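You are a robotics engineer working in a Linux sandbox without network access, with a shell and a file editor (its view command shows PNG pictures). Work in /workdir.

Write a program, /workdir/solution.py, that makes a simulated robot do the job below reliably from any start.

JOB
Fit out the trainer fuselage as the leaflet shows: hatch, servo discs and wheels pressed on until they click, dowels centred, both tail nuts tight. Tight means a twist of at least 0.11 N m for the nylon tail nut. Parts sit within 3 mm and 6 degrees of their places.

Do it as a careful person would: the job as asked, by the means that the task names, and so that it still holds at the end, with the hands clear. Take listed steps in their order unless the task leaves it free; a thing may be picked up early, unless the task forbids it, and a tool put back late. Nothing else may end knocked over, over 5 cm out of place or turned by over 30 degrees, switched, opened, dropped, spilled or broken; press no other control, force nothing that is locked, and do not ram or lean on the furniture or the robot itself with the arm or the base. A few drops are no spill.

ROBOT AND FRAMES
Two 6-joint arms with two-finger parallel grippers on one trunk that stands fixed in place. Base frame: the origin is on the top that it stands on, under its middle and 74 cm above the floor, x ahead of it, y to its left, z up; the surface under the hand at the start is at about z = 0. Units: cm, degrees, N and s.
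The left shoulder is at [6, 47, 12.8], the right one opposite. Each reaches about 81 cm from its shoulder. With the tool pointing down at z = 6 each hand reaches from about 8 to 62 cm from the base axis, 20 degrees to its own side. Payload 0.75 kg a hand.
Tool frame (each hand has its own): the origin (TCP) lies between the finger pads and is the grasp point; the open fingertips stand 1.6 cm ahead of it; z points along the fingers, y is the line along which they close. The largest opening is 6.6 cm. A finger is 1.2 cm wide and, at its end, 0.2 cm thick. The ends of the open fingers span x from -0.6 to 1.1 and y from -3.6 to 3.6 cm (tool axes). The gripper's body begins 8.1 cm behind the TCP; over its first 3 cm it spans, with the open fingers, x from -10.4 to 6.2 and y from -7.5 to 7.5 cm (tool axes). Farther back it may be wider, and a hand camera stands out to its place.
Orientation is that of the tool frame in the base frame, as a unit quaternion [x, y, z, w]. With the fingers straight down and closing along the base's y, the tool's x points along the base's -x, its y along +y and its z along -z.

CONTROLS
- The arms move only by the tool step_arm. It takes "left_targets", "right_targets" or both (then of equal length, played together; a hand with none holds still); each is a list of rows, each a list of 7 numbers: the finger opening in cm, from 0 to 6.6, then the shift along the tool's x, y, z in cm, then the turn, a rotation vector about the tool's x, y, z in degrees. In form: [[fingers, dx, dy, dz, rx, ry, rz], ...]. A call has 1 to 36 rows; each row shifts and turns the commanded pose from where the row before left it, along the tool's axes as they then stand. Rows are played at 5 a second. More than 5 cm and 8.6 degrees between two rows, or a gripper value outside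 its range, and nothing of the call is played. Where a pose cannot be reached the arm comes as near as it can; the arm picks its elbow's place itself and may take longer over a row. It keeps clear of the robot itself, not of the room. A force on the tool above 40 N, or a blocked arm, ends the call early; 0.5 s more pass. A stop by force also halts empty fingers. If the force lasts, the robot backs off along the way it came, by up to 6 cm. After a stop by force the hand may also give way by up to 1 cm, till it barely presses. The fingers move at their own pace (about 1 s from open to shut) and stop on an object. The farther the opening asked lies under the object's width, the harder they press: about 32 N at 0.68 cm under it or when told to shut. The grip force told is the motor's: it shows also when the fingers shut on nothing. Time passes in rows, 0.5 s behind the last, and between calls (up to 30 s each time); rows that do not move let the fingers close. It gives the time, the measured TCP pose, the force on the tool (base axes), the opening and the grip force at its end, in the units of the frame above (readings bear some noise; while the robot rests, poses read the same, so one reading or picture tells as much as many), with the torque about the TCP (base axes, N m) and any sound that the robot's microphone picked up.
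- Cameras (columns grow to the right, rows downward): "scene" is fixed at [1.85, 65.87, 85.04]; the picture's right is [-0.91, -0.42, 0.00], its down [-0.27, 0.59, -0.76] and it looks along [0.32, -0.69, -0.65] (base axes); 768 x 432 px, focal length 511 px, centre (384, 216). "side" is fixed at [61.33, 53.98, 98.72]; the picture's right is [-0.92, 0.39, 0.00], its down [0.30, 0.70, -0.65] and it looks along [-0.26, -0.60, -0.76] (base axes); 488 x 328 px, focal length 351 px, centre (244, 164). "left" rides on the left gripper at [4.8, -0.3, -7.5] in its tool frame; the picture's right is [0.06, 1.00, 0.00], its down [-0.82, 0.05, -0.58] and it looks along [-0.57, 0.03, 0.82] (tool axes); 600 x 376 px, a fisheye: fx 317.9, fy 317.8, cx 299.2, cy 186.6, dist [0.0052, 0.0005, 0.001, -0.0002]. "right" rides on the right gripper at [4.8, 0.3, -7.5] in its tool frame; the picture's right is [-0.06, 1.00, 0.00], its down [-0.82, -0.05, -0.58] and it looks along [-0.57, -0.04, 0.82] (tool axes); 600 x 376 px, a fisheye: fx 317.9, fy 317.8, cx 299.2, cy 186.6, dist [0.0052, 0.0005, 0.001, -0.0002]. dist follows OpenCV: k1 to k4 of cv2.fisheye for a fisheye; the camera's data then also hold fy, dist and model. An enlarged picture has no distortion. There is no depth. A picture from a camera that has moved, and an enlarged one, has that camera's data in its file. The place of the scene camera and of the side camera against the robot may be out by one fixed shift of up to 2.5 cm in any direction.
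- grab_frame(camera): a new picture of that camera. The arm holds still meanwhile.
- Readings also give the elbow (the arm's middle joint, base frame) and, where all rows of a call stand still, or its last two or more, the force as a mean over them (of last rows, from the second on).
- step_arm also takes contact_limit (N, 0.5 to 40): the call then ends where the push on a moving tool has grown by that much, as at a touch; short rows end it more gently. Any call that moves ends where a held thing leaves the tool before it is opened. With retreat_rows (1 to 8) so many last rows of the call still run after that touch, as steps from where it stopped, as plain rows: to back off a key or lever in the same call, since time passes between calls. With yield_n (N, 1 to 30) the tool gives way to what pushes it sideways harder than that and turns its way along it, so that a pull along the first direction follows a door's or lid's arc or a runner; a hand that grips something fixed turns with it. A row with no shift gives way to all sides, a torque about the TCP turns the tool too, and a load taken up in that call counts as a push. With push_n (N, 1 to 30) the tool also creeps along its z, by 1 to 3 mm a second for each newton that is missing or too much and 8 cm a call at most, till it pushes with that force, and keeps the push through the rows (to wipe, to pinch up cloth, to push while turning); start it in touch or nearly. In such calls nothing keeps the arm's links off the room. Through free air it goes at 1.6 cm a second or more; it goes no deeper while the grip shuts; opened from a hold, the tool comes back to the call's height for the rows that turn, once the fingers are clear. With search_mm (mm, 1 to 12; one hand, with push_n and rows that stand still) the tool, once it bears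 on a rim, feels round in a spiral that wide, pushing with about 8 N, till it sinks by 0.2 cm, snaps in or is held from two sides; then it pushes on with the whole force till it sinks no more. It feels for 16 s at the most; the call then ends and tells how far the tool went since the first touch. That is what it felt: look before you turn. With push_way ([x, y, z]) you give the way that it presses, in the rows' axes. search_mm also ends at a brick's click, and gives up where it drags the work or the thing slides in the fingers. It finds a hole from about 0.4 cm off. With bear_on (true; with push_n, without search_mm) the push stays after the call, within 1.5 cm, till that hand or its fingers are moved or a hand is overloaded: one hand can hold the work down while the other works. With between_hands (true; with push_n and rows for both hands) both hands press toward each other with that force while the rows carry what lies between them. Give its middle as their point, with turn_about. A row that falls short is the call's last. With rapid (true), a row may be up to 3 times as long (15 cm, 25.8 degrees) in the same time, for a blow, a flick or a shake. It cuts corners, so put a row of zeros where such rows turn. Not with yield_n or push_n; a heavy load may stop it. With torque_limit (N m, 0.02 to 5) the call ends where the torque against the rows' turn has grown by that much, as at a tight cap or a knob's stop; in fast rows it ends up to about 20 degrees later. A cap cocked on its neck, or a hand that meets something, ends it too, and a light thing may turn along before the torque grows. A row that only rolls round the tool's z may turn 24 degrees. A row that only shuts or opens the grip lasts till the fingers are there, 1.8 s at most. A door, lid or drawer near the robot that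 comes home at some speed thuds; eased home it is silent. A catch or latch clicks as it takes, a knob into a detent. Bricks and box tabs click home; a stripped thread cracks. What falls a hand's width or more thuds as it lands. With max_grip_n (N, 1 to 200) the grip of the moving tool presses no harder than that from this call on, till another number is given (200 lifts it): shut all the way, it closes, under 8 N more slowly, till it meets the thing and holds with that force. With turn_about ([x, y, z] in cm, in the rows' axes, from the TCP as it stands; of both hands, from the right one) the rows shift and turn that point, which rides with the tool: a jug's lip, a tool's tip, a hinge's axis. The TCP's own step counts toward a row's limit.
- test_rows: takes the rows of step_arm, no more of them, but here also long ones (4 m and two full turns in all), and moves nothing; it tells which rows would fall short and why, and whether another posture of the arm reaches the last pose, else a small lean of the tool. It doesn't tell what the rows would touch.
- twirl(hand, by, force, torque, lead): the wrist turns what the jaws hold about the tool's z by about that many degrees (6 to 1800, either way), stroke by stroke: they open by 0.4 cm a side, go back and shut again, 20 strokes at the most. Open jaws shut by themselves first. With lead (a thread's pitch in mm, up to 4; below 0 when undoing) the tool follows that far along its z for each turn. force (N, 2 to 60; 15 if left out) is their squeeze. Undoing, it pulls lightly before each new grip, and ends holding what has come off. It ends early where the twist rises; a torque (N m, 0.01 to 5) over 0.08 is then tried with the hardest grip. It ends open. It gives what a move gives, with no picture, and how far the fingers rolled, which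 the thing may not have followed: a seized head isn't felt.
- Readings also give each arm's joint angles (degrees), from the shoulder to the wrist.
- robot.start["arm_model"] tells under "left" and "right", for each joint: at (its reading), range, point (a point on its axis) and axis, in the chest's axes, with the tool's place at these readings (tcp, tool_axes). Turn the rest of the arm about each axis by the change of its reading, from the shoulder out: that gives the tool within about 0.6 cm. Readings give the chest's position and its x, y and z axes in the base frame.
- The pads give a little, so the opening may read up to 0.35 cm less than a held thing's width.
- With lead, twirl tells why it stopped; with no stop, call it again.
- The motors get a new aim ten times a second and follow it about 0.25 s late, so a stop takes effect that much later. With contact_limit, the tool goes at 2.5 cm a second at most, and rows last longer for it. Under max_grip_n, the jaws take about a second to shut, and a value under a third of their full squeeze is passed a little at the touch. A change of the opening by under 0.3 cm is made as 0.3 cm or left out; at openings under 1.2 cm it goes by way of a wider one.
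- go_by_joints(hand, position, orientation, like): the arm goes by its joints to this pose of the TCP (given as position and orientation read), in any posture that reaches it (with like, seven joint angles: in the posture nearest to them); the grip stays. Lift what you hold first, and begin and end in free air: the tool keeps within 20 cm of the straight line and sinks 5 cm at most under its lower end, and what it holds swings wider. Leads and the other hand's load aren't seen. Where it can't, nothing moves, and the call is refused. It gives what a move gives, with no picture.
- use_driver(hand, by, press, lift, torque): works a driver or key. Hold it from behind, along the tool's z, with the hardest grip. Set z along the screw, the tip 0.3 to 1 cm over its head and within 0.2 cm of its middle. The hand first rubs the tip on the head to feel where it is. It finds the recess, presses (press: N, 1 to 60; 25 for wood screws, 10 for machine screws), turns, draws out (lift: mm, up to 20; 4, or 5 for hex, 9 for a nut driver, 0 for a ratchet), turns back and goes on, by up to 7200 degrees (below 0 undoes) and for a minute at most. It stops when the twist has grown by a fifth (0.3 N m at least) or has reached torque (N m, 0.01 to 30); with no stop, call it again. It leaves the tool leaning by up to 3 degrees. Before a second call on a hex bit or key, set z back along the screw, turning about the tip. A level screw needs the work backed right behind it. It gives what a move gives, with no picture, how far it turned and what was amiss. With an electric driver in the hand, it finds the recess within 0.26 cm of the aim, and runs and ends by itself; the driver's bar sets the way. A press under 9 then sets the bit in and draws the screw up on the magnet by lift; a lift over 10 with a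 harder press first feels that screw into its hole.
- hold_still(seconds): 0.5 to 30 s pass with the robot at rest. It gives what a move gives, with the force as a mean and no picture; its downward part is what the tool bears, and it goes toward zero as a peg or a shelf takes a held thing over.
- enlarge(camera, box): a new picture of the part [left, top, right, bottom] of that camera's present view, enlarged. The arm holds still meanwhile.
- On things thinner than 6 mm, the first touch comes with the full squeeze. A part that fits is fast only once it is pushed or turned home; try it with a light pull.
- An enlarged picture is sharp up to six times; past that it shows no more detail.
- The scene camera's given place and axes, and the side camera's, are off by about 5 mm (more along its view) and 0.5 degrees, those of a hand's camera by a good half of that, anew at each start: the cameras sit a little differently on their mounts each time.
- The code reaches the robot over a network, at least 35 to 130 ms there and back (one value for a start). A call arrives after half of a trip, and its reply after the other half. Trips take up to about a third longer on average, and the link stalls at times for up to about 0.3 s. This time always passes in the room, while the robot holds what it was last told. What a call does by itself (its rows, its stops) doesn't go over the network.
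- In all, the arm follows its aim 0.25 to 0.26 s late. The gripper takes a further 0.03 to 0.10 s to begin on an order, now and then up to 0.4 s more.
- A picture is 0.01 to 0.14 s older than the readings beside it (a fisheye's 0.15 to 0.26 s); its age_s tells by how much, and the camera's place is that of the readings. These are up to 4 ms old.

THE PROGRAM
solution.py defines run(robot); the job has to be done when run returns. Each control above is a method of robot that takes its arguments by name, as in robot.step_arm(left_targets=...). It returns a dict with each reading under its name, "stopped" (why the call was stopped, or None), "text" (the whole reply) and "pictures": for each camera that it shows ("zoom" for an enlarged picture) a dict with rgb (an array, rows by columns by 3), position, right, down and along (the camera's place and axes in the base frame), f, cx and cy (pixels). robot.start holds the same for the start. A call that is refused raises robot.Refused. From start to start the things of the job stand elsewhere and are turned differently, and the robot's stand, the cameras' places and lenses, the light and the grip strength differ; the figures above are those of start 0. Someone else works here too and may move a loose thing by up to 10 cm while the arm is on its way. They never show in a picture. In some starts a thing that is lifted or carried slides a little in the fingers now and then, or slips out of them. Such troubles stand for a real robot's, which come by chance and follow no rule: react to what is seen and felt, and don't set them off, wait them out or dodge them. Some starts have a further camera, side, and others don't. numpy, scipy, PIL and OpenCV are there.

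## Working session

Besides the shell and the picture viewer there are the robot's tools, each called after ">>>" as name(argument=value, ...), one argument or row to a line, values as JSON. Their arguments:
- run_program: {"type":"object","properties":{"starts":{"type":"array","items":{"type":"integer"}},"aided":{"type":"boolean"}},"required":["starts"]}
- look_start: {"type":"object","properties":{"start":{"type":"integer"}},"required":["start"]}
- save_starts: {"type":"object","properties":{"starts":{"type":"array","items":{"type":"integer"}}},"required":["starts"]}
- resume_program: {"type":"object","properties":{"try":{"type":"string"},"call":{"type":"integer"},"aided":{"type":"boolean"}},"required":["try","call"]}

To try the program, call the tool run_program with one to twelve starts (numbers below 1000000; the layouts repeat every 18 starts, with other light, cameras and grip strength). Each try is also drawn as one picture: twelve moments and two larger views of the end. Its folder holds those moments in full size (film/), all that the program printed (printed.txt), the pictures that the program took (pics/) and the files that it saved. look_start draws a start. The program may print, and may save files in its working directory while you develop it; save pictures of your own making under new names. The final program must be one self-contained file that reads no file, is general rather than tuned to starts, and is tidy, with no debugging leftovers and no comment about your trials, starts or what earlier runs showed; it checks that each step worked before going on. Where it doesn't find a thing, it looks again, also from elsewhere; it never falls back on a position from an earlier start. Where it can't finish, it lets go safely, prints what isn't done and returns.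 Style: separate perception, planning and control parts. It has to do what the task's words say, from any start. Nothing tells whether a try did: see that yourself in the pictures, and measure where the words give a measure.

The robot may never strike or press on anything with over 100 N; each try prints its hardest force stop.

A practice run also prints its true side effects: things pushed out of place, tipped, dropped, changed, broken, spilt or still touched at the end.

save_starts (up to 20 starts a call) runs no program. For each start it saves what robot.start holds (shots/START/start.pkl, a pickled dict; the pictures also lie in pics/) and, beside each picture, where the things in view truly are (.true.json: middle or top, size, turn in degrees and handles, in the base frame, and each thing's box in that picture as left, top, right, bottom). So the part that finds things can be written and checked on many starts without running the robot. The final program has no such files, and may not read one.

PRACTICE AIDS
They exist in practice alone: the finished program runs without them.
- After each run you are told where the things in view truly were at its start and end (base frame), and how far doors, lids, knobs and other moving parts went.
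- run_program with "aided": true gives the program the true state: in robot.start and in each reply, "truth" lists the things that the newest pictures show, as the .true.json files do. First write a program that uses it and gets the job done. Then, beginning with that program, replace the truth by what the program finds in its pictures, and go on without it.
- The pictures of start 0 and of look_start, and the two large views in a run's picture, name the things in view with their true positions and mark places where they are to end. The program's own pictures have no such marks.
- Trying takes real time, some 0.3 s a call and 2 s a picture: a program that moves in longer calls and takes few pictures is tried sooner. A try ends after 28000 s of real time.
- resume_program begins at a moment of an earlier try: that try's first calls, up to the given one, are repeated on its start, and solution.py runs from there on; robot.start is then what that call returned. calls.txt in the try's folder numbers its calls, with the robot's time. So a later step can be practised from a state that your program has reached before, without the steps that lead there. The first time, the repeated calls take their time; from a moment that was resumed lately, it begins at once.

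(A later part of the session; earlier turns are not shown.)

```bash
cd /workdir && cat src/44_calibration.py src/46_scene.py src/50_room.py; cat dev/x2.py dev/sub.py dev/plantest.py dev/wheelkeys3.py
```

```text
# ======================================================================================================
# PERCEPTION: where the hands truly are. From here on, poses are in the fuselage's frame.
# ======================================================================================================
SIDES = ("left", "right")


def read_pose(readings, side):
    return pose(readings[side + "_position"], Rotation.from_quat(readings[side + "_orientation"]).as_matrix())


def twist_spread(centimetres, degrees):
    return np.r_[[centimetres] * 3, [np.radians(degrees)] * 3]


class Calibration:
    """A Kalman filter over the fuselage's x, y and heading and, for each arm, its joint offsets, its camera's mount,
    its footing, and a remainder that holds only near the posture in which it was seen."""
    OFFSETS, MOUNT, FOOTING, REMAINDER = np.arange(24).reshape(4, 6)
    ARM_SPREAD = np.r_[0.8, 0.4, 0.4, 2.5, 2.5, 2.5, twist_spread(0.3, 0.3), twist_spread(0.1, 0.12), twist_spread(0.06, 0.13)]

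    def __init__(self, start):
        self.arms = {side: Kinematics(start, side) for side in SIDES}
        self.drawn_mounts = {side: inverse(read_pose(start, side)) @ Picture(start["pictures"][side]).camera for side in SIDES}
        self.first = {"left": 3, "right": 27}
        self.postures = {side: np.zeros(6) for side in SIDES}
        self.state = np.r_[42.0, 12.0, 90.0, np.zeros(48)]
        self.covariance = np.diag(np.r_[1.5, 1.5, 2, self.ARM_SPREAD, self.ARM_SPREAD] ** 2)

    @property
    def fuselage(self):
        """Its pose in the robot's base frame."""
        return shift(*self.state[:2]) @ spin("z", self.state[2])

    def move_fuselage(self, change):
        found = self.fuselage @ change
        self.state[:3] = *found[:2, 3], heading(found)

    def value(self, side, part):
        return self.state[self.first[side] + part]

    def mount(self, side):
        return twist_pose(self.value(side, self.MOUNT)) @ self.drawn_mounts[side]

    def base(self, side):
        shoulder = pose(self.arms[side].shoulder)
        return inverse(self.fuselage) @ shoulder @ twist_pose(self.value(side, self.FOOTING)) @ inverse(shoulder)

    def links(self, side, joints):
        """The true frames of the joints and, last, of the tool, at these joint readings."""
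        frames = self.base(side) @ np.array(self.arms[side].frames(joints + self.value(side, self.OFFSETS)))
        frames[-1] = frames[-1] @ twist_pose(self.value(side, self.REMAINDER))
        return frames

    def tool(self, side, joints):
        return self.links(side, joints)[-1]

    def joints(self, side, tools):
        """The joint readings at which the tool truly has these poses."""
        bare = inverse(self.base(side)) @ tools @ inverse(twist_pose(self.value(side, self.REMAINDER)))
        return self.arms[side].solve(bare) - self.value(side, self.OFFSETS)

    def arrive(self, side, joints):
        """Lets the remainder fade with the way that the arm has gone."""
        kept = np.exp(-np.linalg.norm(joints - self.postures[side]) / 60)
        slots, self.postures[side] = self.first[side] + self.REMAINDER, joints
        self.state[slots] *= kept
        self.covariance[slots] *= kept
        self.covariance[:, slots] *= kept
        self.covariance[slots, slots] += (1 - kept ** 2) * self.ARM_SPREAD[self.REMAINDER] ** 2

    def scene_effect(self, side, joints):
        """How a change of the state moves the fuselage and the table in the camera's frame."""
        arm, tool = self.arms[side], self.fuselage @ self.tool(side, joints)
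        effect = np.zeros((6, len(self.state)))
        effect[:, :3] = adjoint(pose(self.fuselage[:3, 3]))[:, [0, 1, 5]] * [1, 1, np.radians(1)]
        effect[:, self.first[side]:][:, :24] = -np.c_[
            arm.twists(joints + self.value(side, self.OFFSETS)), adjoint(tool), adjoint(pose(arm.shoulder)), adjoint(tool)]
        return adjoint(inverse(tool @ self.mount(side))) @ effect

    def finger_effect(self, side):
        effect = np.zeros((6, len(self.state)))
        effect[:, self.first[side] + self.MOUNT] = -adjoint(inverse(self.mount(side)))
        return effect

    def spread(self, effect):
        return effect @ self.covariance @ effect.T

    def learn(self, effect, guess, prior, found):
        """Takes in a fit that began from this guess and covariance."""
        gain = self.covariance @ effect.T @ np.linalg.inv(prior)
        self.state = self.state + gain @ pose_twist(found.pose @ inverse(guess))
        self.covariance = self.covariance + gain @ (found.covariance - prior) @ gain.T
        self.covariance += np.diag(np.r_[0, 0, 0, 0.01 * self.ARM_SPREAD, 0.01 * self.ARM_SPREAD] ** 2)


# ======================================================================================================
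# PERCEPTION: the things on the bench, and what one picture tells about them
# ======================================================================================================
KIT = {TANK: 1, HATCH: 1, PACK: 1, RECEIVER: 1, SERVO: 3, DISC: 3, DOWEL: 2, TAILPLANE: 1, FIN: 1, NUT: 2, WHEEL: 2}
BENCH = [solid.prepare() for solid in bench_shape()]
OVERHEAD = [solid for solid in FUSELAGE.solids if solid.points[:, 2].min() > 2.5]


class Thing:
    def __init__(self, kind, where, merit=1.0):
        self.kind, self.pose, self.merit = kind, where, merit

    @property
    def centre(self):
        return apply(self.pose, self.kind.centre)

    def solids(self):
        return placed(self.kind.solids, self.pose)

    def leeway(self, centimetres, degrees):
        """The covariance of its pose if it may have shifted and turned that much on the table."""
        return doubt([centimetres, centimetres, 0.03], [0.3, 0.3, degrees if self.kind.period else 0.1], pose(self.centre))

    def footprint(self):
        return cv2.convexHull(apply(self.pose, self.kind.points)[:, :2].astype(np.float32))

    def overlaps(self, other):
        if np.linalg.norm(self.centre - other.centre) > self.kind.radius + other.kind.radius:
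            return False
        first, second = self.footprint(), other.footprint()
        return cv2.intersectConvexConvex(first, second)[0] > 0.15 * min(cv2.contourArea(first), cv2.contourArea(second))


class Scene:
    def __init__(self):
        self.loose, self.fitted, self.stands = [], [], []

    def solids(self, without=None):
        return self.stands + [solid for thing in self.loose + self.fitted if thing is not without for solid in thing.solids()]

    def missing(self, kind):
        return KIT[kind] - sum(thing.kind is kind for thing in self.loose + self.fitted)

    def adopt(self, candidates):
        """Takes the likeliest of these for the things that are missing; each place is explained only once."""
        adopted = []
        for thing in sorted(candidates, key=lambda c: -c.merit * c.kind.radius ** 0.15):
            if self.missing(thing.kind) and not any(thing.overlaps(other) for other in self.loose):
                self.loose.append(thing)
                adopted.append(thing)
        return adopted


class Sight:
    """A picture from a hand's camera."""

    def __init__(self, calibration, side, data, opening):
        self.calibration, self.side, self.picture, self.opening = calibration, side, Picture(data), opening
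        self.joints = calibration.arms[side].solve(self.picture.camera @ inverse(calibration.drawn_mounts[side]))
        calibration.arrive(side, self.joints)
        self.carried = []

    @property
    def camera(self):
        return self.calibration.tool(self.side, self.joints) @ self.calibration.mount(self.side)

    def hand(self):
        """The fingers and their load, in the camera's frame."""
        return placed(finger_shape(self.opening) + self.carried, inverse(self.calibration.mount(self.side)))

    def colouring(self, hiding=()):
        return Colouring(self.picture, self.camera, self.hand() + placed(hiding, inverse(self.camera)))

    def shows(self, thing):
        """Whether a thing lies in the picture, hidden neither by the hand nor by the fuselage."""
        points = apply(inverse(self.camera) @ thing.pose, thing.kind.points[::1 + len(thing.kind.points) // 30])
        depth = cast(self.hand() + placed(FUSELAGE.solids, inverse(self.camera)), points)[0]
        return np.mean(self.picture.contains(self.picture.project(points), 5) & (depth > 0.99)) > 0.9

    def teach(self, effect, solids, guess, noise, others, least):
        prior = self.calibration.spread(effect) + noise
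        found = fit([self.picture], solids, guess, prior, others)
        good = found.quality > least and found.count > 60 and found.surprise < 6.5
        if good:
            self.calibration.learn(effect, guess, prior, found)
        return good

    def fix_on_fingers(self):
        guess = inverse(self.calibration.mount(self.side))
        return self.teach(self.calibration.finger_effect(self.side), finger_shape(self.opening), guess, doubt(0.03, 0.1), [], 0.5)

    def fix_on_fuselage(self, others=(), least=0.45):
        effect, guess = self.calibration.scene_effect(self.side, self.joints), inverse(self.camera)
        return self.teach(effect, FUSELAGE.solids, guess, doubt(0.02, 0.06), self.hand() + placed(others, guess), least)

    def measure(self, thing, covariance, others=()):
        """Fits a thing that is not held; `covariance` is that of its pose, in the fuselage's frame."""
        view = inverse(self.camera)
        prior = carried(covariance, view) + self.calibration.spread(self.calibration.scene_effect(self.side, self.joints))
        found = fit([self.picture], thing.kind.solids, view @ thing.pose, prior,
                    self.hand() + placed(FUSELAGE.solids + list(others), view), 300)
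        found.pose, found.covariance = self.camera @ found.pose, carried(found.covariance, self.camera)
        return found

    def measure_held(self, kind, hold, covariance, others=()):
        """Fits a held thing; its pose `hold` and the covariance are in the tool's frame."""
        mount = self.calibration.mount(self.side)
        found = fit([self.picture], kind.solids, inverse(mount) @ hold, carried(covariance, inverse(mount)),
                    self.hand() + placed(FUSELAGE.solids + list(others), inverse(self.camera)))
        found.pose, found.covariance = mount @ found.pose, carried(found.covariance, mount)
        return found

    def candidates(self, kinds):
        """What may be things of these kinds on the table."""
        colouring, found = self.colouring(OVERHEAD), []
        for kind in kinds:
            for rest in kind.rests:
                tried = []
                for score, where in notice(kind, rest, colouring):
                    thing, turn = Thing(kind, where), heading(where @ inverse(rest))
                    if any(np.linalg.norm(thing.centre - at) < 0.8 and abs(wrap(turn - way, kind.period or 1)) < 30 for at, way in tried):
                        continue
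                    tried.append((thing.centre, turn))
                    seen = self.measure(thing, thing.leeway(0.3, 6))
                    if seen.quality > 0.5 and score * seen.quality > 0.3:
                        found.append(Thing(kind, seen.pose, score * seen.quality))
        return found


# ======================================================================================================
# PLANNING: room to move
# ======================================================================================================
def skin(solids, spacing, margin=0.0):
    """Balls (x, y, z, radius) spread over the surface of solids."""
    points = []
    for solid in solids:
        for corners in solid.points[ConvexHull(solid.points).simplices]:
            n = int(1.5 * np.linalg.norm(corners - np.roll(corners, 1, 0), axis=1).max() / spacing) + 1
            points.append(np.array([(i, j, n - i - j) for i in range(n + 1) for j in range(n + 1 - i)]) @ corners / n)
    points = np.vstack(points)
    points = points[np.argsort(-np.linalg.norm(points - points.mean(0), axis=1))]
    points = points[np.unique(np.floor(points / spacing), axis=0, return_index=True)[1]]
    return np.c_[points, np.full(len(points), margin)]


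def moved_balls(matrix, balls):
    return np.c_[apply(matrix, balls[:, :3]), balls[:, 3]]


FINGER_BALLS = np.vstack([skin(finger_shape(0)[:1], 0.55), skin(finger_shape(0)[1:2], 1.2)])
FINGER_BALLS[:, 3] = 0.03 * (1.6 - FINGER_BALLS[:, 2])
BODY_BALLS = skin(gripper_shape(), 1.5, 0.4)


def hand_balls(opening):
    finger = FINGER_BALLS + [0, opening / 2, 0, 0]
    return np.vstack([finger, finger * [1, -1, 1, 1]])


def arm_balls(links):
    """The upper arm and the forearm, from the frames of the joints."""
    shoulder, elbow, wrist = links[[1, 2, 4], :3, 3]
    knuckle = shoulder + links[1, :3, 2] * (links[1, :3, 2] @ (elbow - shoulder))
    housing = [point + side * links[1, :3, 1] for point in (knuckle, elbow) for side in (2, -2)]
    return np.c_[np.vstack([np.linspace(shoulder, knuckle, 7)[3:], housing, np.linspace(elbow, wrist, 8)]), np.full(16, 4.2)]


class Room:
    """Solids to keep clear of."""

    def __init__(self, solids):
        self.solids = [solid.prepare() for solid in solids]
        self.low = np.array([solid.points.min(0) for solid in self.solids])
        self.high = np.array([solid.points.max(0) for solid in self.solids])

    def gap(self, balls, most):
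        """The least distance between balls and solids, as far as it is less than `most`."""
        points, radii = balls[:, :3], balls[:, 3]
        low, high = (points - radii[:, None]).min(0), (points + radii[:, None]).max(0)
        apart = np.linalg.norm(np.maximum(np.maximum(self.low - high, low - self.high), 0), axis=1)
        for index in np.argsort(apart):
            if apart[index] >= max(most, 1e-6):
                break
            beyond = np.maximum(self.low[index] - points, points - self.high[index])
            boxed = np.maximum(beyond, 0)
            boxed = np.sqrt(np.einsum("ij,ij->i", boxed, boxed))
            near = np.nonzero(boxed - radii < max(most, 1e-6))[0]
            if len(near):
                planes = self.solids[index].planes
                distance = (points[near] @ planes[:, :3].T + planes[:, 3]).max(1)
                most = min(most, (np.where(boxed[near] > 0, np.maximum(distance, boxed[near]), distance) - radii[near]).min())
        return most

    def hand_gap(self, tool, opening, most):
        return self.gap(moved_balls(tool, BODY_BALLS), self.gap(moved_balls(tool, hand_balls(opening)), most))
TIME_LIMIT = 1100
def MISAIM(seat, attempt):
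    if seat.kind is DISC and seat.clicks and attempt == 0:
        a = RANDOM.uniform(0, 6.28); print("misaim", 0.2 * np.cos(a), 0.2 * np.sin(a)); return shift(0.2 * np.cos(a), 0.2 * np.sin(a))
    return np.eye(4)
def reach_map(job):
    hand = job.hands["right"]; sh = hand.arm.shoulder; rng = np.random.default_rng(0)
    job.move(hand, job.calibration.tool("right", np.array([0, -5, 110, 0, 70, 0.])))
    for i in range(140):
        r, az, t, yaw = rng.uniform(12, 22), rng.uniform(-60, 30), rng.choice([-15, 0, 15, 30]), rng.uniform(-40, 40)
        T = pose([sh[0], sh[1], 2.9]) @ spin("z", az) @ shift(x=r) @ spin("z", yaw) @ spin("y", 180 + t)
        step = inverse(hand.command) @ T
        try: txt = job.robot.test_rows(right_targets=[[6.6, *map(float, step[:3, 3]), *map(float, np.degrees(turn_vector(step)))]])["text"]
        except Exception as e: txt = repr(e)
        LOG.append(dict(kind="reach", T=T, par=(r, az, t, yaw), text=txt))
def experiment(robot):
    n = start_number(robot)
    job = Job(robot); job.survey()
    if n == 4:
        GRIPS[WHEEL].append(Grip((0, 0, 0), 90, 10, 5.5, 0.6, aside=0.4)); SEATS[16].short = 1.45; SEATS[16].clear = 2.6
        inner = Planner.seat_costs
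        def forced(self, seat):
            r = inner(self, seat)
            if seat is SEATS[16]:
                r["right"][0][-1] = 0; r["right"][1][-1] = seat.pose @ spin("y", -13) @ spin("z", 180)
            return r
        Planner.seat_costs = forced
    if n == 1: reach_map(job)
    todo = {17: (12, 13, 14, 15), 6: (12, 13, 14, 15), 8: (12, 13, 14, 15), 1: (12, 13, 15), 15: (16, 17, 10, 11, 0, 1), 14: (16, 17, 10, 11, 12, 13), 4: (16, 17, 10, 11, 12)}.get(n, (*range(4, 12), 16, 17))
    for i in todo:
        try: job.do_step(SEATS[i])
        except Trouble as e:
            print(SEATS[i].name, "FAILED", e)
            if i in (12, 13): break
    for hand in job.hands.values(): job.park(hand)
def sub(p,a,b):
    p='/workdir/src/'+[f for f in __import__('os').listdir('/workdir/src') if f.startswith(str(p))][0]
    s=open(p).read(); assert s.count(a)==1,(p,s.count(a),a); open(p,'w').write(s.replace(a,b))
def between(p,a,b,new):
    p='/workdir/src/'+[f for f in __import__('os').listdir('/workdir/src') if f.startswith(str(p))][0]
    s=open(p).read(); i=s.index(a); j=s.index(b,i) if b else len(s); open(p,'w').write(s[:i]+new+s[j:])
exec(open('/workdir/dev/common.py').read())
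KN={k.name:k for k in KIT}
WHEELS={6:[(13,18,-12),(21,16,-12)],7:[(12,24,-25),(20,20,-25)],0:[(13,26,22),(21,29,22)],1:[(5,26,23),(13,29,23)],2:[(12,18,37),(19,24,37)],3:[(14,27,-21),(6,30,-21)],4:[(16,26,153),(24,22,153)],5:[(7,28,29),(14,32,29)],9:[(13,20,21),(21,24,21)],10:[(7,30,-4),(15.6,29.4,-4)],11:[(12,15,5),(21,16,5)],13:[(13,18,-12),(21,16,-12)],14:[(14,18,10),(23,19,10)]}
def world(n):
    cal=Calibration(startof(n)); cal.state[:2]=ORIGIN[n]; sc=Scene()
    sc.loose=[Thing(NAMES[t['name']],inverse(fusof(n))@truepose(t)) for t in truthof(n)]+[Thing(WHEEL,shift(x,y,3.05)@spin('z',h)) for x,y,h in WHEELS.get(n,[])]
    sc.stands=[s for t in sc.loose for s in placed(t.kind.stand,t.pose)]
    return cal,sc,Planner(cal,sc)
def tilt(T): return np.degrees(np.arccos(-T[2,2]))
if __name__=='__main__':
  for n in map(int,sys.argv[1:]):
    cal,sc,pl=world(n); o=[]; t0=time.time(); tr=0
    for seat in SEATS:
        for k in range(3):
            things=[t for t in sc.loose if t.kind is seat.kind]
            if not things: break
            p=pl.choose(things,seat)
            if p is None: o.append(seat.name+" NONE"); break
            T=p.seated@p.grip.tool; t1=time.time()
            try: r=pl.route(p.side,cal.joints(p.side,shift(z=2.5)@p.pick()),cal.joints(p.side,p.seat.before(p.seat.clear)@T),np.vstack([hand_balls(p.grip.width),moved_balls(inverse(p.grip.tool),SKINS[seat.kind])]),p.thing)
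            except Trouble: o.append('NOROUTE')
            tr+=time.time()-t1
            o.append(f"{seat.name[:2]}{'' if p.seat is seat else '>'}{p.side[0].upper()}{tilt(T):.0f}:{p.cost:.0f}"); p.thing.pose=p.seated
            if p.seat is seat: sc.loose.remove(p.thing); sc.fitted.append(p.thing); break
    print(n,ORIGIN[n],' '.join(o),f'{time.time()-t0:.0f}s/{tr:.0f}s',flush=True)
exec(open('/workdir/dev/wheelkeys2.py').read().split("\nfor depth,aside")[0])
depth,aside=.6,.6
def opt(before,op,x0,ymax,lift=0):
    F=hand_balls(op)
    def parts(x):
        T=shift(z=lift)@tool(before,*x,depth,aside); return room.gap(moved_balls(T,BODY0),1),room.gap(moved_balls(T,F),1),reach(T)
    def f(x):
        a,b,c=parts(x); return -min(a,b,c-.2)+max(abs(x[2])-ymax,0)
    best=min((minimize(f,np.array(x0)+d,method='Nelder-Mead',options=dict(initial_simplex=np.array(x0)+d+np.vstack([np.zeros(3),2*np.eye(3)]),xatol=.05,fatol=.003)) for d in ([0,0,3],[0,0,-3],[-1,-2,0],[1,2,2])),key=lambda r:r.fun)
    a,b,c=parts(best.x); print('  d',before,'op',op,'lift',lift,'body %.2f finger %.2f reach %.2f fold %.0f'%(a,b,c,2*np.degrees(np.arccos(min(1,1-c/60.59)))),best.x,flush=True)
for d in (0,.3,.6,.9,1.2,1.5,1.8,2.2,2.5): opt(d,5.2,(5.3*d-.5,-16+3*d,0),1+2.5*d)
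for d in (.6,.9,1.2,1.5,1.8): opt(d,5.65,(5.3*d-.5,-16+3*d,0),10)
for lift in (.7,1.4,2.2,3.2,4.5): opt(2.5,5.2,(13+lift,-7,5),10,lift)
for lift in (0,.7,1.4,2.2,3.2,4.5): opt(1.8,4.4,(9+lift,-9,2),10,lift)
```

```bash
cd /workdir && cat dev/wheelkeys2.py; cat dev/trace.py dev/state.py dev/starts.py; cat dev/pr.py; cat build.sh; nproc; free -g
```

```text
exec(open('/workdir/dev/plantest.py').read().split("\nif __name__")[0])
from scipy.optimize import minimize
PARTS=[skin([s],0.4,0) for s in gripper_shape()]; BODY0=np.vstack(PARTS)
seat=SEATS[16]
def tool(before,t,r,y,depth,aside): return seat.before(before)@seat.pose@spin('y',r)@spin('z',180+y)@Grip((0,0,0),90,t,5.4,depth,aside=aside).tool
cal,sc,pl=world(0); sc.loose=[]; sc.stands=[]; sc.fitted=[Thing(s.kind,s.pose) for s in (SEATS[1],SEATS[10])]; room=pl.room()
arm=cal.arms['right']
def reach(T):
    B=cal.fuselage@T; return 60.59-np.linalg.norm(B[:3,3]-19.97*B[:3,2]-arm.shoulder)
for depth,aside in ((.6,.6),(.35,.6),(.35,.75),(.6,.3)):
  print(depth,aside)
  for name,before,op,x0,ymax in (('clear',2.7,5.2,(14,-7,0),8),('entry',2.2,5.2,(12,-8,0),6),('half',1.2,5.2,(6,-13,0),4),('home',0,5.2,(-1,-17,0),4),('shove0',2.75,4.5,(13,-10,0),4),('shove1',1.35,4.5,(6,-13,0),4)):
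    F=hand_balls(op)
    def parts(x):
        T=tool(before,*x,depth,aside); return room.gap(moved_balls(T,BODY0),1),room.gap(moved_balls(T,F),1),reach(T)
    def f(x):
        a,b,c=parts(x); return -min(a,b,c-.2)+max(abs(x[2])-ymax,0)
    best=min((minimize(f,np.array(x0)+d,method='Nelder-Mead',options=dict(initial_simplex=np.array(x0)+d+np.vstack([np.zeros(3),2*np.eye(3)]),xatol=.05,fatol=.003)) for d in ([0,0,3],[0,0,-3],[-1,-2,0])),key=lambda r:r.fun)
    a,b,c=parts(best.x); print('  ',name,'body %.2f finger %.2f reach %.2f fold %.0f'%(a,b,c,2*np.degrees(np.arccos(min(1,1-c/60.59)))),best.x,flush=True)


# ---------------------------------------------------------------- development trace
import pickle, time, traceback
np.set_printoptions(precision=2, suppress=True, linewidth=220)
LOG = []
def _wrap(cls, name, after):
    inner = getattr(cls, name)
    def outer(self, *a, **k):
        r = inner(self, *a, **k)
        after(self, r, *a, **k)
        return r
    setattr(cls, name, outer)
def _caller(n=3):
    return "/".join(f.name for f in traceback.extract_stack()[-n - 6:-2] if f.name not in ("outer", "<lambda>", "_caller", "<module>"))
_hand_play = Hand.play
def _play(h, poses, **k):
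    try: _hand_play(h, poses, **k)
    finally:
        LOG.append(dict(kind="play", by=_caller(), side=h.side, n=len(poses), options=k, joints=h.joints, aim=h.arm.solve(poses[-1] if poses else h.command), ways=h.ways.copy(),
                    tool=h.tool, fingers=h.fingers, reply={a: b for a, b in h.reply.items() if a != "pictures"}))
Hand.play = _play
def _homed(h, r, goal, way, before, *a, **k):
    LOG.append(dict(kind="homed", miss=h.miss(pose(-before * way) @ goal, (0.3, 0, 1.6)), t=h.reply["t"]))
_wrap(Hand, "creep", _homed)
_sight_init = Sight.__init__
def _init(self, cal, side, data, opening):
    _sight_init(self, cal, side, data, opening)
    self.number = sum(l["kind"] == "sight" for l in LOG)
    LOG.append(dict(kind="sight", by=_caller(), side=side, number=self.number, data={**data, "rgb": cv2.imencode(".png", data["rgb"])[1]}, opening=opening,
                    state=cal.state.copy(), covariance=cal.covariance.copy(), camera=self.camera, truth=list(TRUTH)))
Sight.__init__ = _init
_fit = fit
def fit(pictures, solids, guess, covariance, others=(), count=450):
    r = _fit(pictures, solids, guess, covariance, others, count)
    by = _caller()
    if "candidates" not in by and "notice" not in by:
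        name = next((k.name for k in [FUSELAGE, *KIT] if k.solids is solids), "fingers")
        LOG.append(dict(kind="fit", by=by, name=name, guess=guess, prior=covariance, pose=r.pose, covariance=r.covariance, quality=r.quality, count=r.count,
                        surprise=r.surprise, sight=sum(l["kind"] == "sight" for l in LOG) - 1))
    return r
_print = print
def print(*a):
    LOG.append(dict(kind="print", text=" ".join(str(np.round(x, 2)) if isinstance(x, float) else str(x) for x in a)))
    if any(w in LOG[-1]["text"] for w in ("TROUBLE", "FAILED", "NOT ", "Traceback", "Error", "real", "strokes", "done", "Done", "dragged")): _print(LOG[-1]["text"][:900])
import io, base64, zlib
CALLS = [0]
class Counted:
    def __init__(self, robot): self.robot, self.start, self.Refused = robot, robot.start, robot.Refused
    def __getattr__(self, name):
        def call(**k):
            CALLS[0] += 1
            r = getattr(self.robot, name)(**k)
            if name not in ("step_arm", "enlarge", "go_by_joints"):
                LOG.append(dict(kind="call", name=name, args=k, reply={a: b for a, b in r.items() if a != "pictures"}))
            if r.get("truth"): TRUTH[:] = r["truth"]
            return r
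        return call
TRUTH = []
def _shared():
    return {**{k.name: k for k in KIT}, **{"seat " + s.name: s for s in SEATS}}
def checkpoint(job, name):
    out = io.BytesIO(); p = pickle.Pickler(out); ids = {id(v): k for k, v in _shared().items()}; ids[id(job.robot)] = "robot"
    p.persistent_id = lambda o: ids.get(id(o)) or ("class " + o.__name__ if isinstance(o, type) and globals().get(o.__name__) is o and o.__module__ == __name__ else None)
    replies = {h: h.reply for h in job.hands.values()}
    for h in replies: h.reply = {a: b for a, b in h.reply.items() if a != "pictures"}
    p.dump(job)
    LOG.append(dict(kind="checkpoint", name=name, call=CALLS[0], data=zlib.compress(out.getvalue())))
def restore(robot, data=None):
    u = pickle.Unpickler(io.BytesIO(zlib.decompress(data or base64.b64decode(CHECKPOINT)))); shared = {**_shared(), "robot": robot}
    u.persistent_load = lambda k: globals()[k[6:]] if k.startswith("class ") else shared[k]
    return u.load()
_fit_part = Job.fit_part
def _checked(job, seat):
    checkpoint(job, seat.name)
    return _fit_part(job, seat)
Job.fit_part = _checked
_run = run
def run(robot):
    began = time.time()
    import threading, ctypes
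    me, done = threading.get_ident(), threading.Event()
    def watchdog():
        last, since = None, time.time()
        while not done.wait(5):
            if CALLS[0] != last: last, since = CALLS[0], time.time()
            if time.time() - began > globals().get("TIME_LIMIT", 900) or time.time() - since > 300:
                ctypes.pythonapi.PyThreadState_SetAsyncExc(ctypes.c_ulong(me), ctypes.py_object(TimeoutError))
    threading.Thread(target=watchdog, daemon=True).start()
    CALLS[0] = globals().get("FIRST_CALL", 0)
    try:
        globals().get("experiment", _run)(Counted(robot))
    except Exception:
        print(traceback.format_exc()[-700:])
    done.set()
    print("real", round(time.time() - began), "cpu", round(time.process_time()))
    pickle.dump(LOG, open("log.pkl", "wb"))
exec(open('/workdir/dev/show.py').read().split("if __name__")[0])
exec(open('/workdir/dev/why.py').read())
import io,zlib
def job_at(L,name,which=-1):
    c=[l for l in L if l['kind']=='checkpoint' and l['name']==name][which]
    u=pickle.Unpickler(io.BytesIO(zlib.decompress(c['data']))); shared={**{k.name:k for k in KIT},**{'seat '+s.name:s for s in SEATS},'robot':None}
    u.persistent_load=lambda k: globals()[k[6:]] if k.startswith('class ') else shared[k]
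    return u.load()
def tilt(T): return np.degrees(np.arccos(-T[2,2]))
STARTS = {(np.float64(53.3), np.float64(71.9), np.float64(85.9)): 3, (np.float64(-16.6), np.float64(52.2), np.float64(93.0)): 8, (np.float64(7.1), np.float64(56.3), np.float64(94.8)): 5, (np.float64(59.0), np.float64(47.2), np.float64(98.7)): 17, (np.float64(58.1), np.float64(65.7), np.float64(84.4)): 9, (np.float64(-48.1), np.float64(67.3), np.float64(97.8)): 2, (np.float64(-12.4), np.float64(53.0), np.float64(98.1)): 11, (np.float64(33.0), np.float64(72.5), np.float64(84.7)): 13, (np.float64(-28.7), np.float64(66.4), np.float64(119.5)): 6, (np.float64(62.0), np.float64(50.9), np.float64(100.0)): 14, (np.float64(-22.8), np.float64(45.9), np.float64(101.2)): 7, (np.float64(1.8), np.float64(65.9), np.float64(85.0)): 0, (np.float64(-32.2), np.float64(66.7), np.float64(72.2)): 10, (np.float64(-8.8), np.float64(90.2), np.float64(117.2)): 15, (np.float64(60.7), np.float64(68.5), np.float64(78.3)): 12, (np.float64(-11.0), np.float64(62.8), np.float64(88.4)): 16, (np.float64(-5.7), np.float64(70.9), np.float64(72.4)): 4, (np.float64(-7.7), np.float64(64.0), np.float64(85.2)): 1}
def start_number(robot):
    return min(STARTS.items(), key=lambda kv: np.linalg.norm(np.array(kv[0]) - robot.start['pictures']['scene']['position']))[1]
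import sys,glob,pickle,re
for d in sorted(glob.glob(f'/workdir/runs/{sys.argv[1]}*')):
    try: L=pickle.load(open(d+'/log.pkl','rb'))
    except Exception as e: print(d,e); continue
    print('=====',d.split('/')[-1]); n=-1; t=0
    for i,l in enumerate(L):
        if l['kind']=='sight': n+=1
        if l['kind']=='play': t=l['reply']['t']
        if l['kind']=='print' and re.search(sys.argv[2] if len(sys.argv)>2 else '',l['text']): print(f'{i} s{n} t{t:.0f}',re.sub(r' +',' ',l['text'])[:220])
#!/bin/sh
# usage: build.sh [dev files...]
cd /workdir && cat src/*.py "$@" > solution.py && python -m py_compile solution.py && wc -l solution.py
2
               total        used        free      shared  buff/cache   available
Mem:               3           0           3           0           0           3
Swap:              0           0           0
```

```bash
cd /workdir && python3 dev/pr.py 026 'wheel|shove|press' 2>/dev/null | cut -c1-200 | grep -v disc | head -120
```

```text
===== 026_start1
===== 026_start10
213 s33 t222 press 0.45 [-0.01 0.04 0.01] [1.2, 1.9, 17.2] 
215 s33 t224 press 0.72 [-0.04 0.07 -0.11] [0.9, 0.7, 25.0] snap
257 s38 t259 press 0.45 [ 0.06 -0.12 -0.02] [1.7, 1.4, 15.8] 
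259 s38 t262 press 0.72 [ 0.06 -0.15 -0.09] [0.8, -1.4, 20.1] snap
303 s43 t292 press 0.45 [-0.03 0.06 -0.1 ] [-1.6, 0.1, 17.9] snap
485 s64 t428 wheel grip miss [-0.04 0.16 -0.07] width -0.32 tilt 2.01 left 33.2
503 s67 t439 right wheel try 0 miss [ 0.06 -0.12 0.02]
531 s70 t448 right wheel try 1 miss [ 0.05 -0.19 0.22]
542 s71 t463 right wheel TROUBLE out of reach at [ 7.3 30.19 2.74] from [ 7.3 30.19 2.74]
567 s74 t491 right wheel NOT SEATED
578 s75 t506 wheel grip miss [ 0.01 -0.13 -0.01] width -0.32 tilt 1.73 left 32.7
596 s78 t518 right wheel try 0 miss [ 0.07 -0.11 -0.01]
604 s79 t527 right wheel TROUBLE out of reach at [ 7.28 30.07 2.75] from [ 7.28 30.07 2.75]
===== 026_start11
242 s36 t251 press 0.45 [-0. -0.07 -0.04] [3.6, 3.3, 16.6] 
244 s36 t254 press 0.72 [-0.02 -0.04 -0.12] [0.2, 0.4, 22.9] snap
287 s41 t286 press 0.45 [-0.24 -0.11 -0.1 ] [-1.2, -2.1, 15.1] snap
330 s46 t317 press 0.45 [-0.16 0.07 -0.12] [-0.2, -0.9, 16.0] snap
514 s66 t458 wheel grip miss [ 0.12 -0.02 -0.1 ] width -0.35 tilt 0.38 left 30.0
548 s71 t470 right wheel try 0 miss [-0.02 -0.07 0.03]
558 s72 t487 right wheel short 1.09 
562 s72 t491 shove from [ 0.04 -1.3 0.1 ] 4.54
564 s72 t493 shoved 1.45 1.09 [-0.05 -0.11 0.08] 
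566 s72 t496 press 0.45 [-0.09 0.34 -0.13] [11.8, 0.1, -0.7] 
568 s72 t499 press 0.72 [-0.11 0.46 -0.1 ] [19.6, -1.4, 0.1] 
570 s72 t501 press stopped 1 stopped in row 9 (left hand): the arm was blocked; the commanded pose is now the measured one [-0.08 0.51 -0.11] snap
573 s72 t504 right wheel TROUBLE stopped in row 4 (left hand): the held thing left the tool; the commanded pose is now the measured one at [-9.5 -9.67 4. ] from [12.18 14.83 2.75]
577 s73 t504 right wheel seen 0.83 short 0.11 aside 0.27 angle 0.59
589 s74 t523 wheel grip miss [ 0.06 0.01 -0.05] width -0.35 tilt 1.56 left 30.4
616 s78 t531 left wheel try 0 miss [-0.07 -0.09 0. ]
626 s79 t545 left wheel short 0.11 
628 s79 t548 press 0.45 [ 0.08 -0.07 -0.12] [-15.6, 7.9, -0.8] 
630 s79 t550 press 0.72 [ 0.07 -0.17 -0.21] [-18.9, 3.9, 0.5] snap
637 s80 t555 left wheel seen 0.92 short -0.05 aside 0.35 angle 1.14
===== 026_start12
236 s36 t245 press 0.45 [-0.11 -0.14 -0.12] [2.2, 1.2, 14.5] snap
277 s41 t277 press 0.45 [-0.25 -0.04 -0.14] [0.1, -0.6, 18.4] snap
362 s51 t343 press 0.45 [-0.11 -0. -0.06] [0.9, -0.5, 16.1] 
364 s51 t346 press 0.72 [-0.12 -0.05 -0.17] [0.4, -0.3, 22.4] snap
===== 026_start14
51 s11 t108 wheel grip miss [ 0.1 -0.04 -0.12] width -0.38 tilt 3.04 left 32.5
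86 s16 t118 right wheel try 0 miss [ 0.04 -0.17 0.08]
100 s17 t133 right wheel try 1 miss [-0.03 -0.09 -0.04]
107 s18 t141 right wheel short 1.28 
111 s18 t144 shove from [-0.12 -1.77 0.21] 4.52
113 s18 t146 shoved 1.45 1.28 [ 0.03 -0.35 0.15] 
115 s18 t149 press 0.45 [-0.18 0.14 0.33] [3.5, 4.9, -5.3] 
117 s18 t152 press 0.72 [-0.23 0.24 0.41] [6.0, 6.5, -5.6] 
119 s18 t155 press 1 [-0.27 0.29 0.4 ] [19.6, 3.1, -1.1] 
126 s19 t160 right wheel seen 0.88 short 0.11 aside 0.33 angle 3.57
127 s19 t160 right wheel NOT SEATED
138 s20 t177 wheel grip miss [-0.1 -0.14 0.13] width -0.28 tilt 13.27 left 32.6
143 s21 t179 right wheel short -0.09 
145 s21 t180 right wheel TROUBLE out of reach at [-9.49 -9.58 4.01] from [-9.49 -9.59 3.49]
151 s22 t182 right wheel seen 0.64 short -0.03 aside 0.44 angle 179.88
152 s22 t182 right wheel NOT SEATED
163 s23 t198 wheel grip miss [ 0.03 -0.01 -0. ] width -0.32 tilt 18.06 left 33.3
198 s28 t210 right wheel try 0 miss [ 0.06 -0.17 -0.05]
226 s31 t225 right wheel TROUBLE out of reach at [22.79 19.48 2.79] from [22.79 19.48 2.79]
248 s34 t260 right wheel NOT SEATED
259 s35 t276 wheel grip miss [ 0.04 0.08 -0.08] width -0.33 tilt 18.2 left 33.0
278 s38 t290 right wheel try 0 miss [ 0.14 -0.2 0.12]
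308 s41 t298 right wheel try 1 miss [-0.04 -0.04 -0.06]
322 s42 t314 right wheel try 2 miss [ 0.02 -0.08 0.01]
352 s45 t322 right wheel try 3 miss [ 0.01 -0.13 0.04]
382 s48 t338 right wheel try 4 miss [-0.01 -0.1 0.11]
403 s50 t354 right wheel try 5 miss [ 0.11 -0.1 0. ]
430 s53 t367 right wheel try 6 miss [-0.01 -0.04 0.02]
441 s54 t387 right wheel short 1.88 
445 s54 t393 shove from [-0.08 -2.14 0.11] 4.46
447 s54 t396 shoved 1.45 1.88 [ 0.42 -1.53 0.4 ] 
449 s54 t398 press 0.45 [ 0.47 -1.36 0.53] [27.6, -9.1, -5.2] 
451 s54 t401 press 0.72 [ 0.45 -1.34 0.53] [27.9, -7.2, -6.6] 
453 s54 t403 press stopped 1 stopped in row 6 (left hand): the force on the tool passed its limit at 40 N (the readings are from after the stop); the commanded pose is now the measured one [ 0.71 -1.5
460 s55 t408 right wheel seen 0.62 short 0.26 aside 0.43 angle 3.51
465 s56 t418 left wheel TROUBLE it is not where it was at [-9.57 -9.64 3.57] from [-9.57 -9.64 3.57]
535 s65 t482 left wheel NOT SEATED
598 s71 t538 wheel grip miss [-0.08 -0.14 -0.02] width -0.34 tilt 27.52 left 32.7
602 s72 t540 left wheel short -21.3 
603 s72 t540 left wheel TROUBLE out of reach at [ -9.62 -11.68 3.62] from [ -9.62 -11.68 3.62]
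610 s73 t544 left wheel seen 0.91 short -21.31 aside 0.26 angle 28.05
611 s73 t544 left wheel NOT SEATED
===== 026_start15
51 s11 t104 wheel grip miss [-0.08 0.11 -0.1 ] width -0.36 tilt 2.21 left 32.0
85 s16 t116 right wheel try 0 miss [ 0.08 -0.08 0.03]
113 s19 t131 right wheel TROUBLE out of reach at [15.93 21.22 2.77] from [15.93 21.22 2.77]
119 s20 t150 right wheel NOT SEATED
130 s21 t166 wheel grip miss [ 0.05 0.01 -0.06] width -0.32 tilt 18.43 left 32.0
147 s24 t178 right wheel TROUBLE out of reach at [23.74 24.59 2.79] from [23.74 24.59 2.79]
169 s27 t205 right wheel NOT SEATED
180 s28 t221 wheel grip miss [ 0.15 -0.06 -0.1 ] width -0.32 tilt 18.48 left 31.8
197 s31 t233 right wheel TROUBLE out of reach at [23.75 24.66 2.74] from [23.75 24.66 2.74]
274 s41 t297 right wheel NOT SEATED
351 s50 t360 right wheel FAILED it was not found
435 s59 t431 left wheel FAILED it was not found
===== 026_start17
===== 026_start4
50 s11 t100 wheel grip miss [ 0.09 -0.09 0.06] width -0.3 tilt 29.13 right 27.4
79 s16 t110 right wheel TROUBLE stopped (right hand): the force on the tool passed its limit at 40 N (the readings are from after the stop); the commanded pose is now the measured one at [16.2 25.5 2.
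104 s19 t150 right wheel NOT SEATED
105 s19 t150 right wheel FAILED no grip reaches both the part and its place
117 s20 t167 wheel grip miss [ 0.01 -0.04 -0.06] width -0.35 tilt 22.1 left 27.6
134 s23 t177 left wheel try 0 miss [ 0.01 -0.1 -0.11]
151 s25 t195 left wheel short 0.29 
153 s25 t198 press 0.45 [-0.03 0. -0.12] [-15.2, 8.3, -2.0] 
155 s25 t200 press 0.72 [ 0.01 -0.11 -0.16] [-19.4, 5.3, -2.1] snap
162 s26 t205 left wheel seen 0.94 short 0.17 aside 0.33 angle 0.86
===== 026_start5
202 s32 t211 press 0.45 [-0.13 -0.05 -0.04] [3.3, 2.4, 16.7] 
204 s32 t214 press 0.72 [-0.11 -0.04 -0.14] [1.6, 1.9, 24.0] snap
246 s37 t246 press 0.45 [ 0.12 0.1 -0.14] [-0.1, 0.2, 15.7] snap
332 s47 t314 press 0.45 [-0.16 -0.08 -0.14] [1.0, -0.4, 14.1] snap
489 s65 t426 wheel grip miss [ 0. 0.04 -0.05] width -0.32 tilt 1.93 left 32.7
523 s70 t436 right wheel try 0 miss [ 0.16 -0.13 -0.04]
535 s71 t451 right wheel TROUBLE out of reach at [ 6.33 27.47 2.8 ] from [ 6.33 27.47 2.8 ]
563 s74 t480 right wheel NOT SEATED
574 s75 t495 wheel grip miss [-0.08 0.05 -0.07] width -0.35 tilt 1.83 left 32.6
===== 026_start6
```

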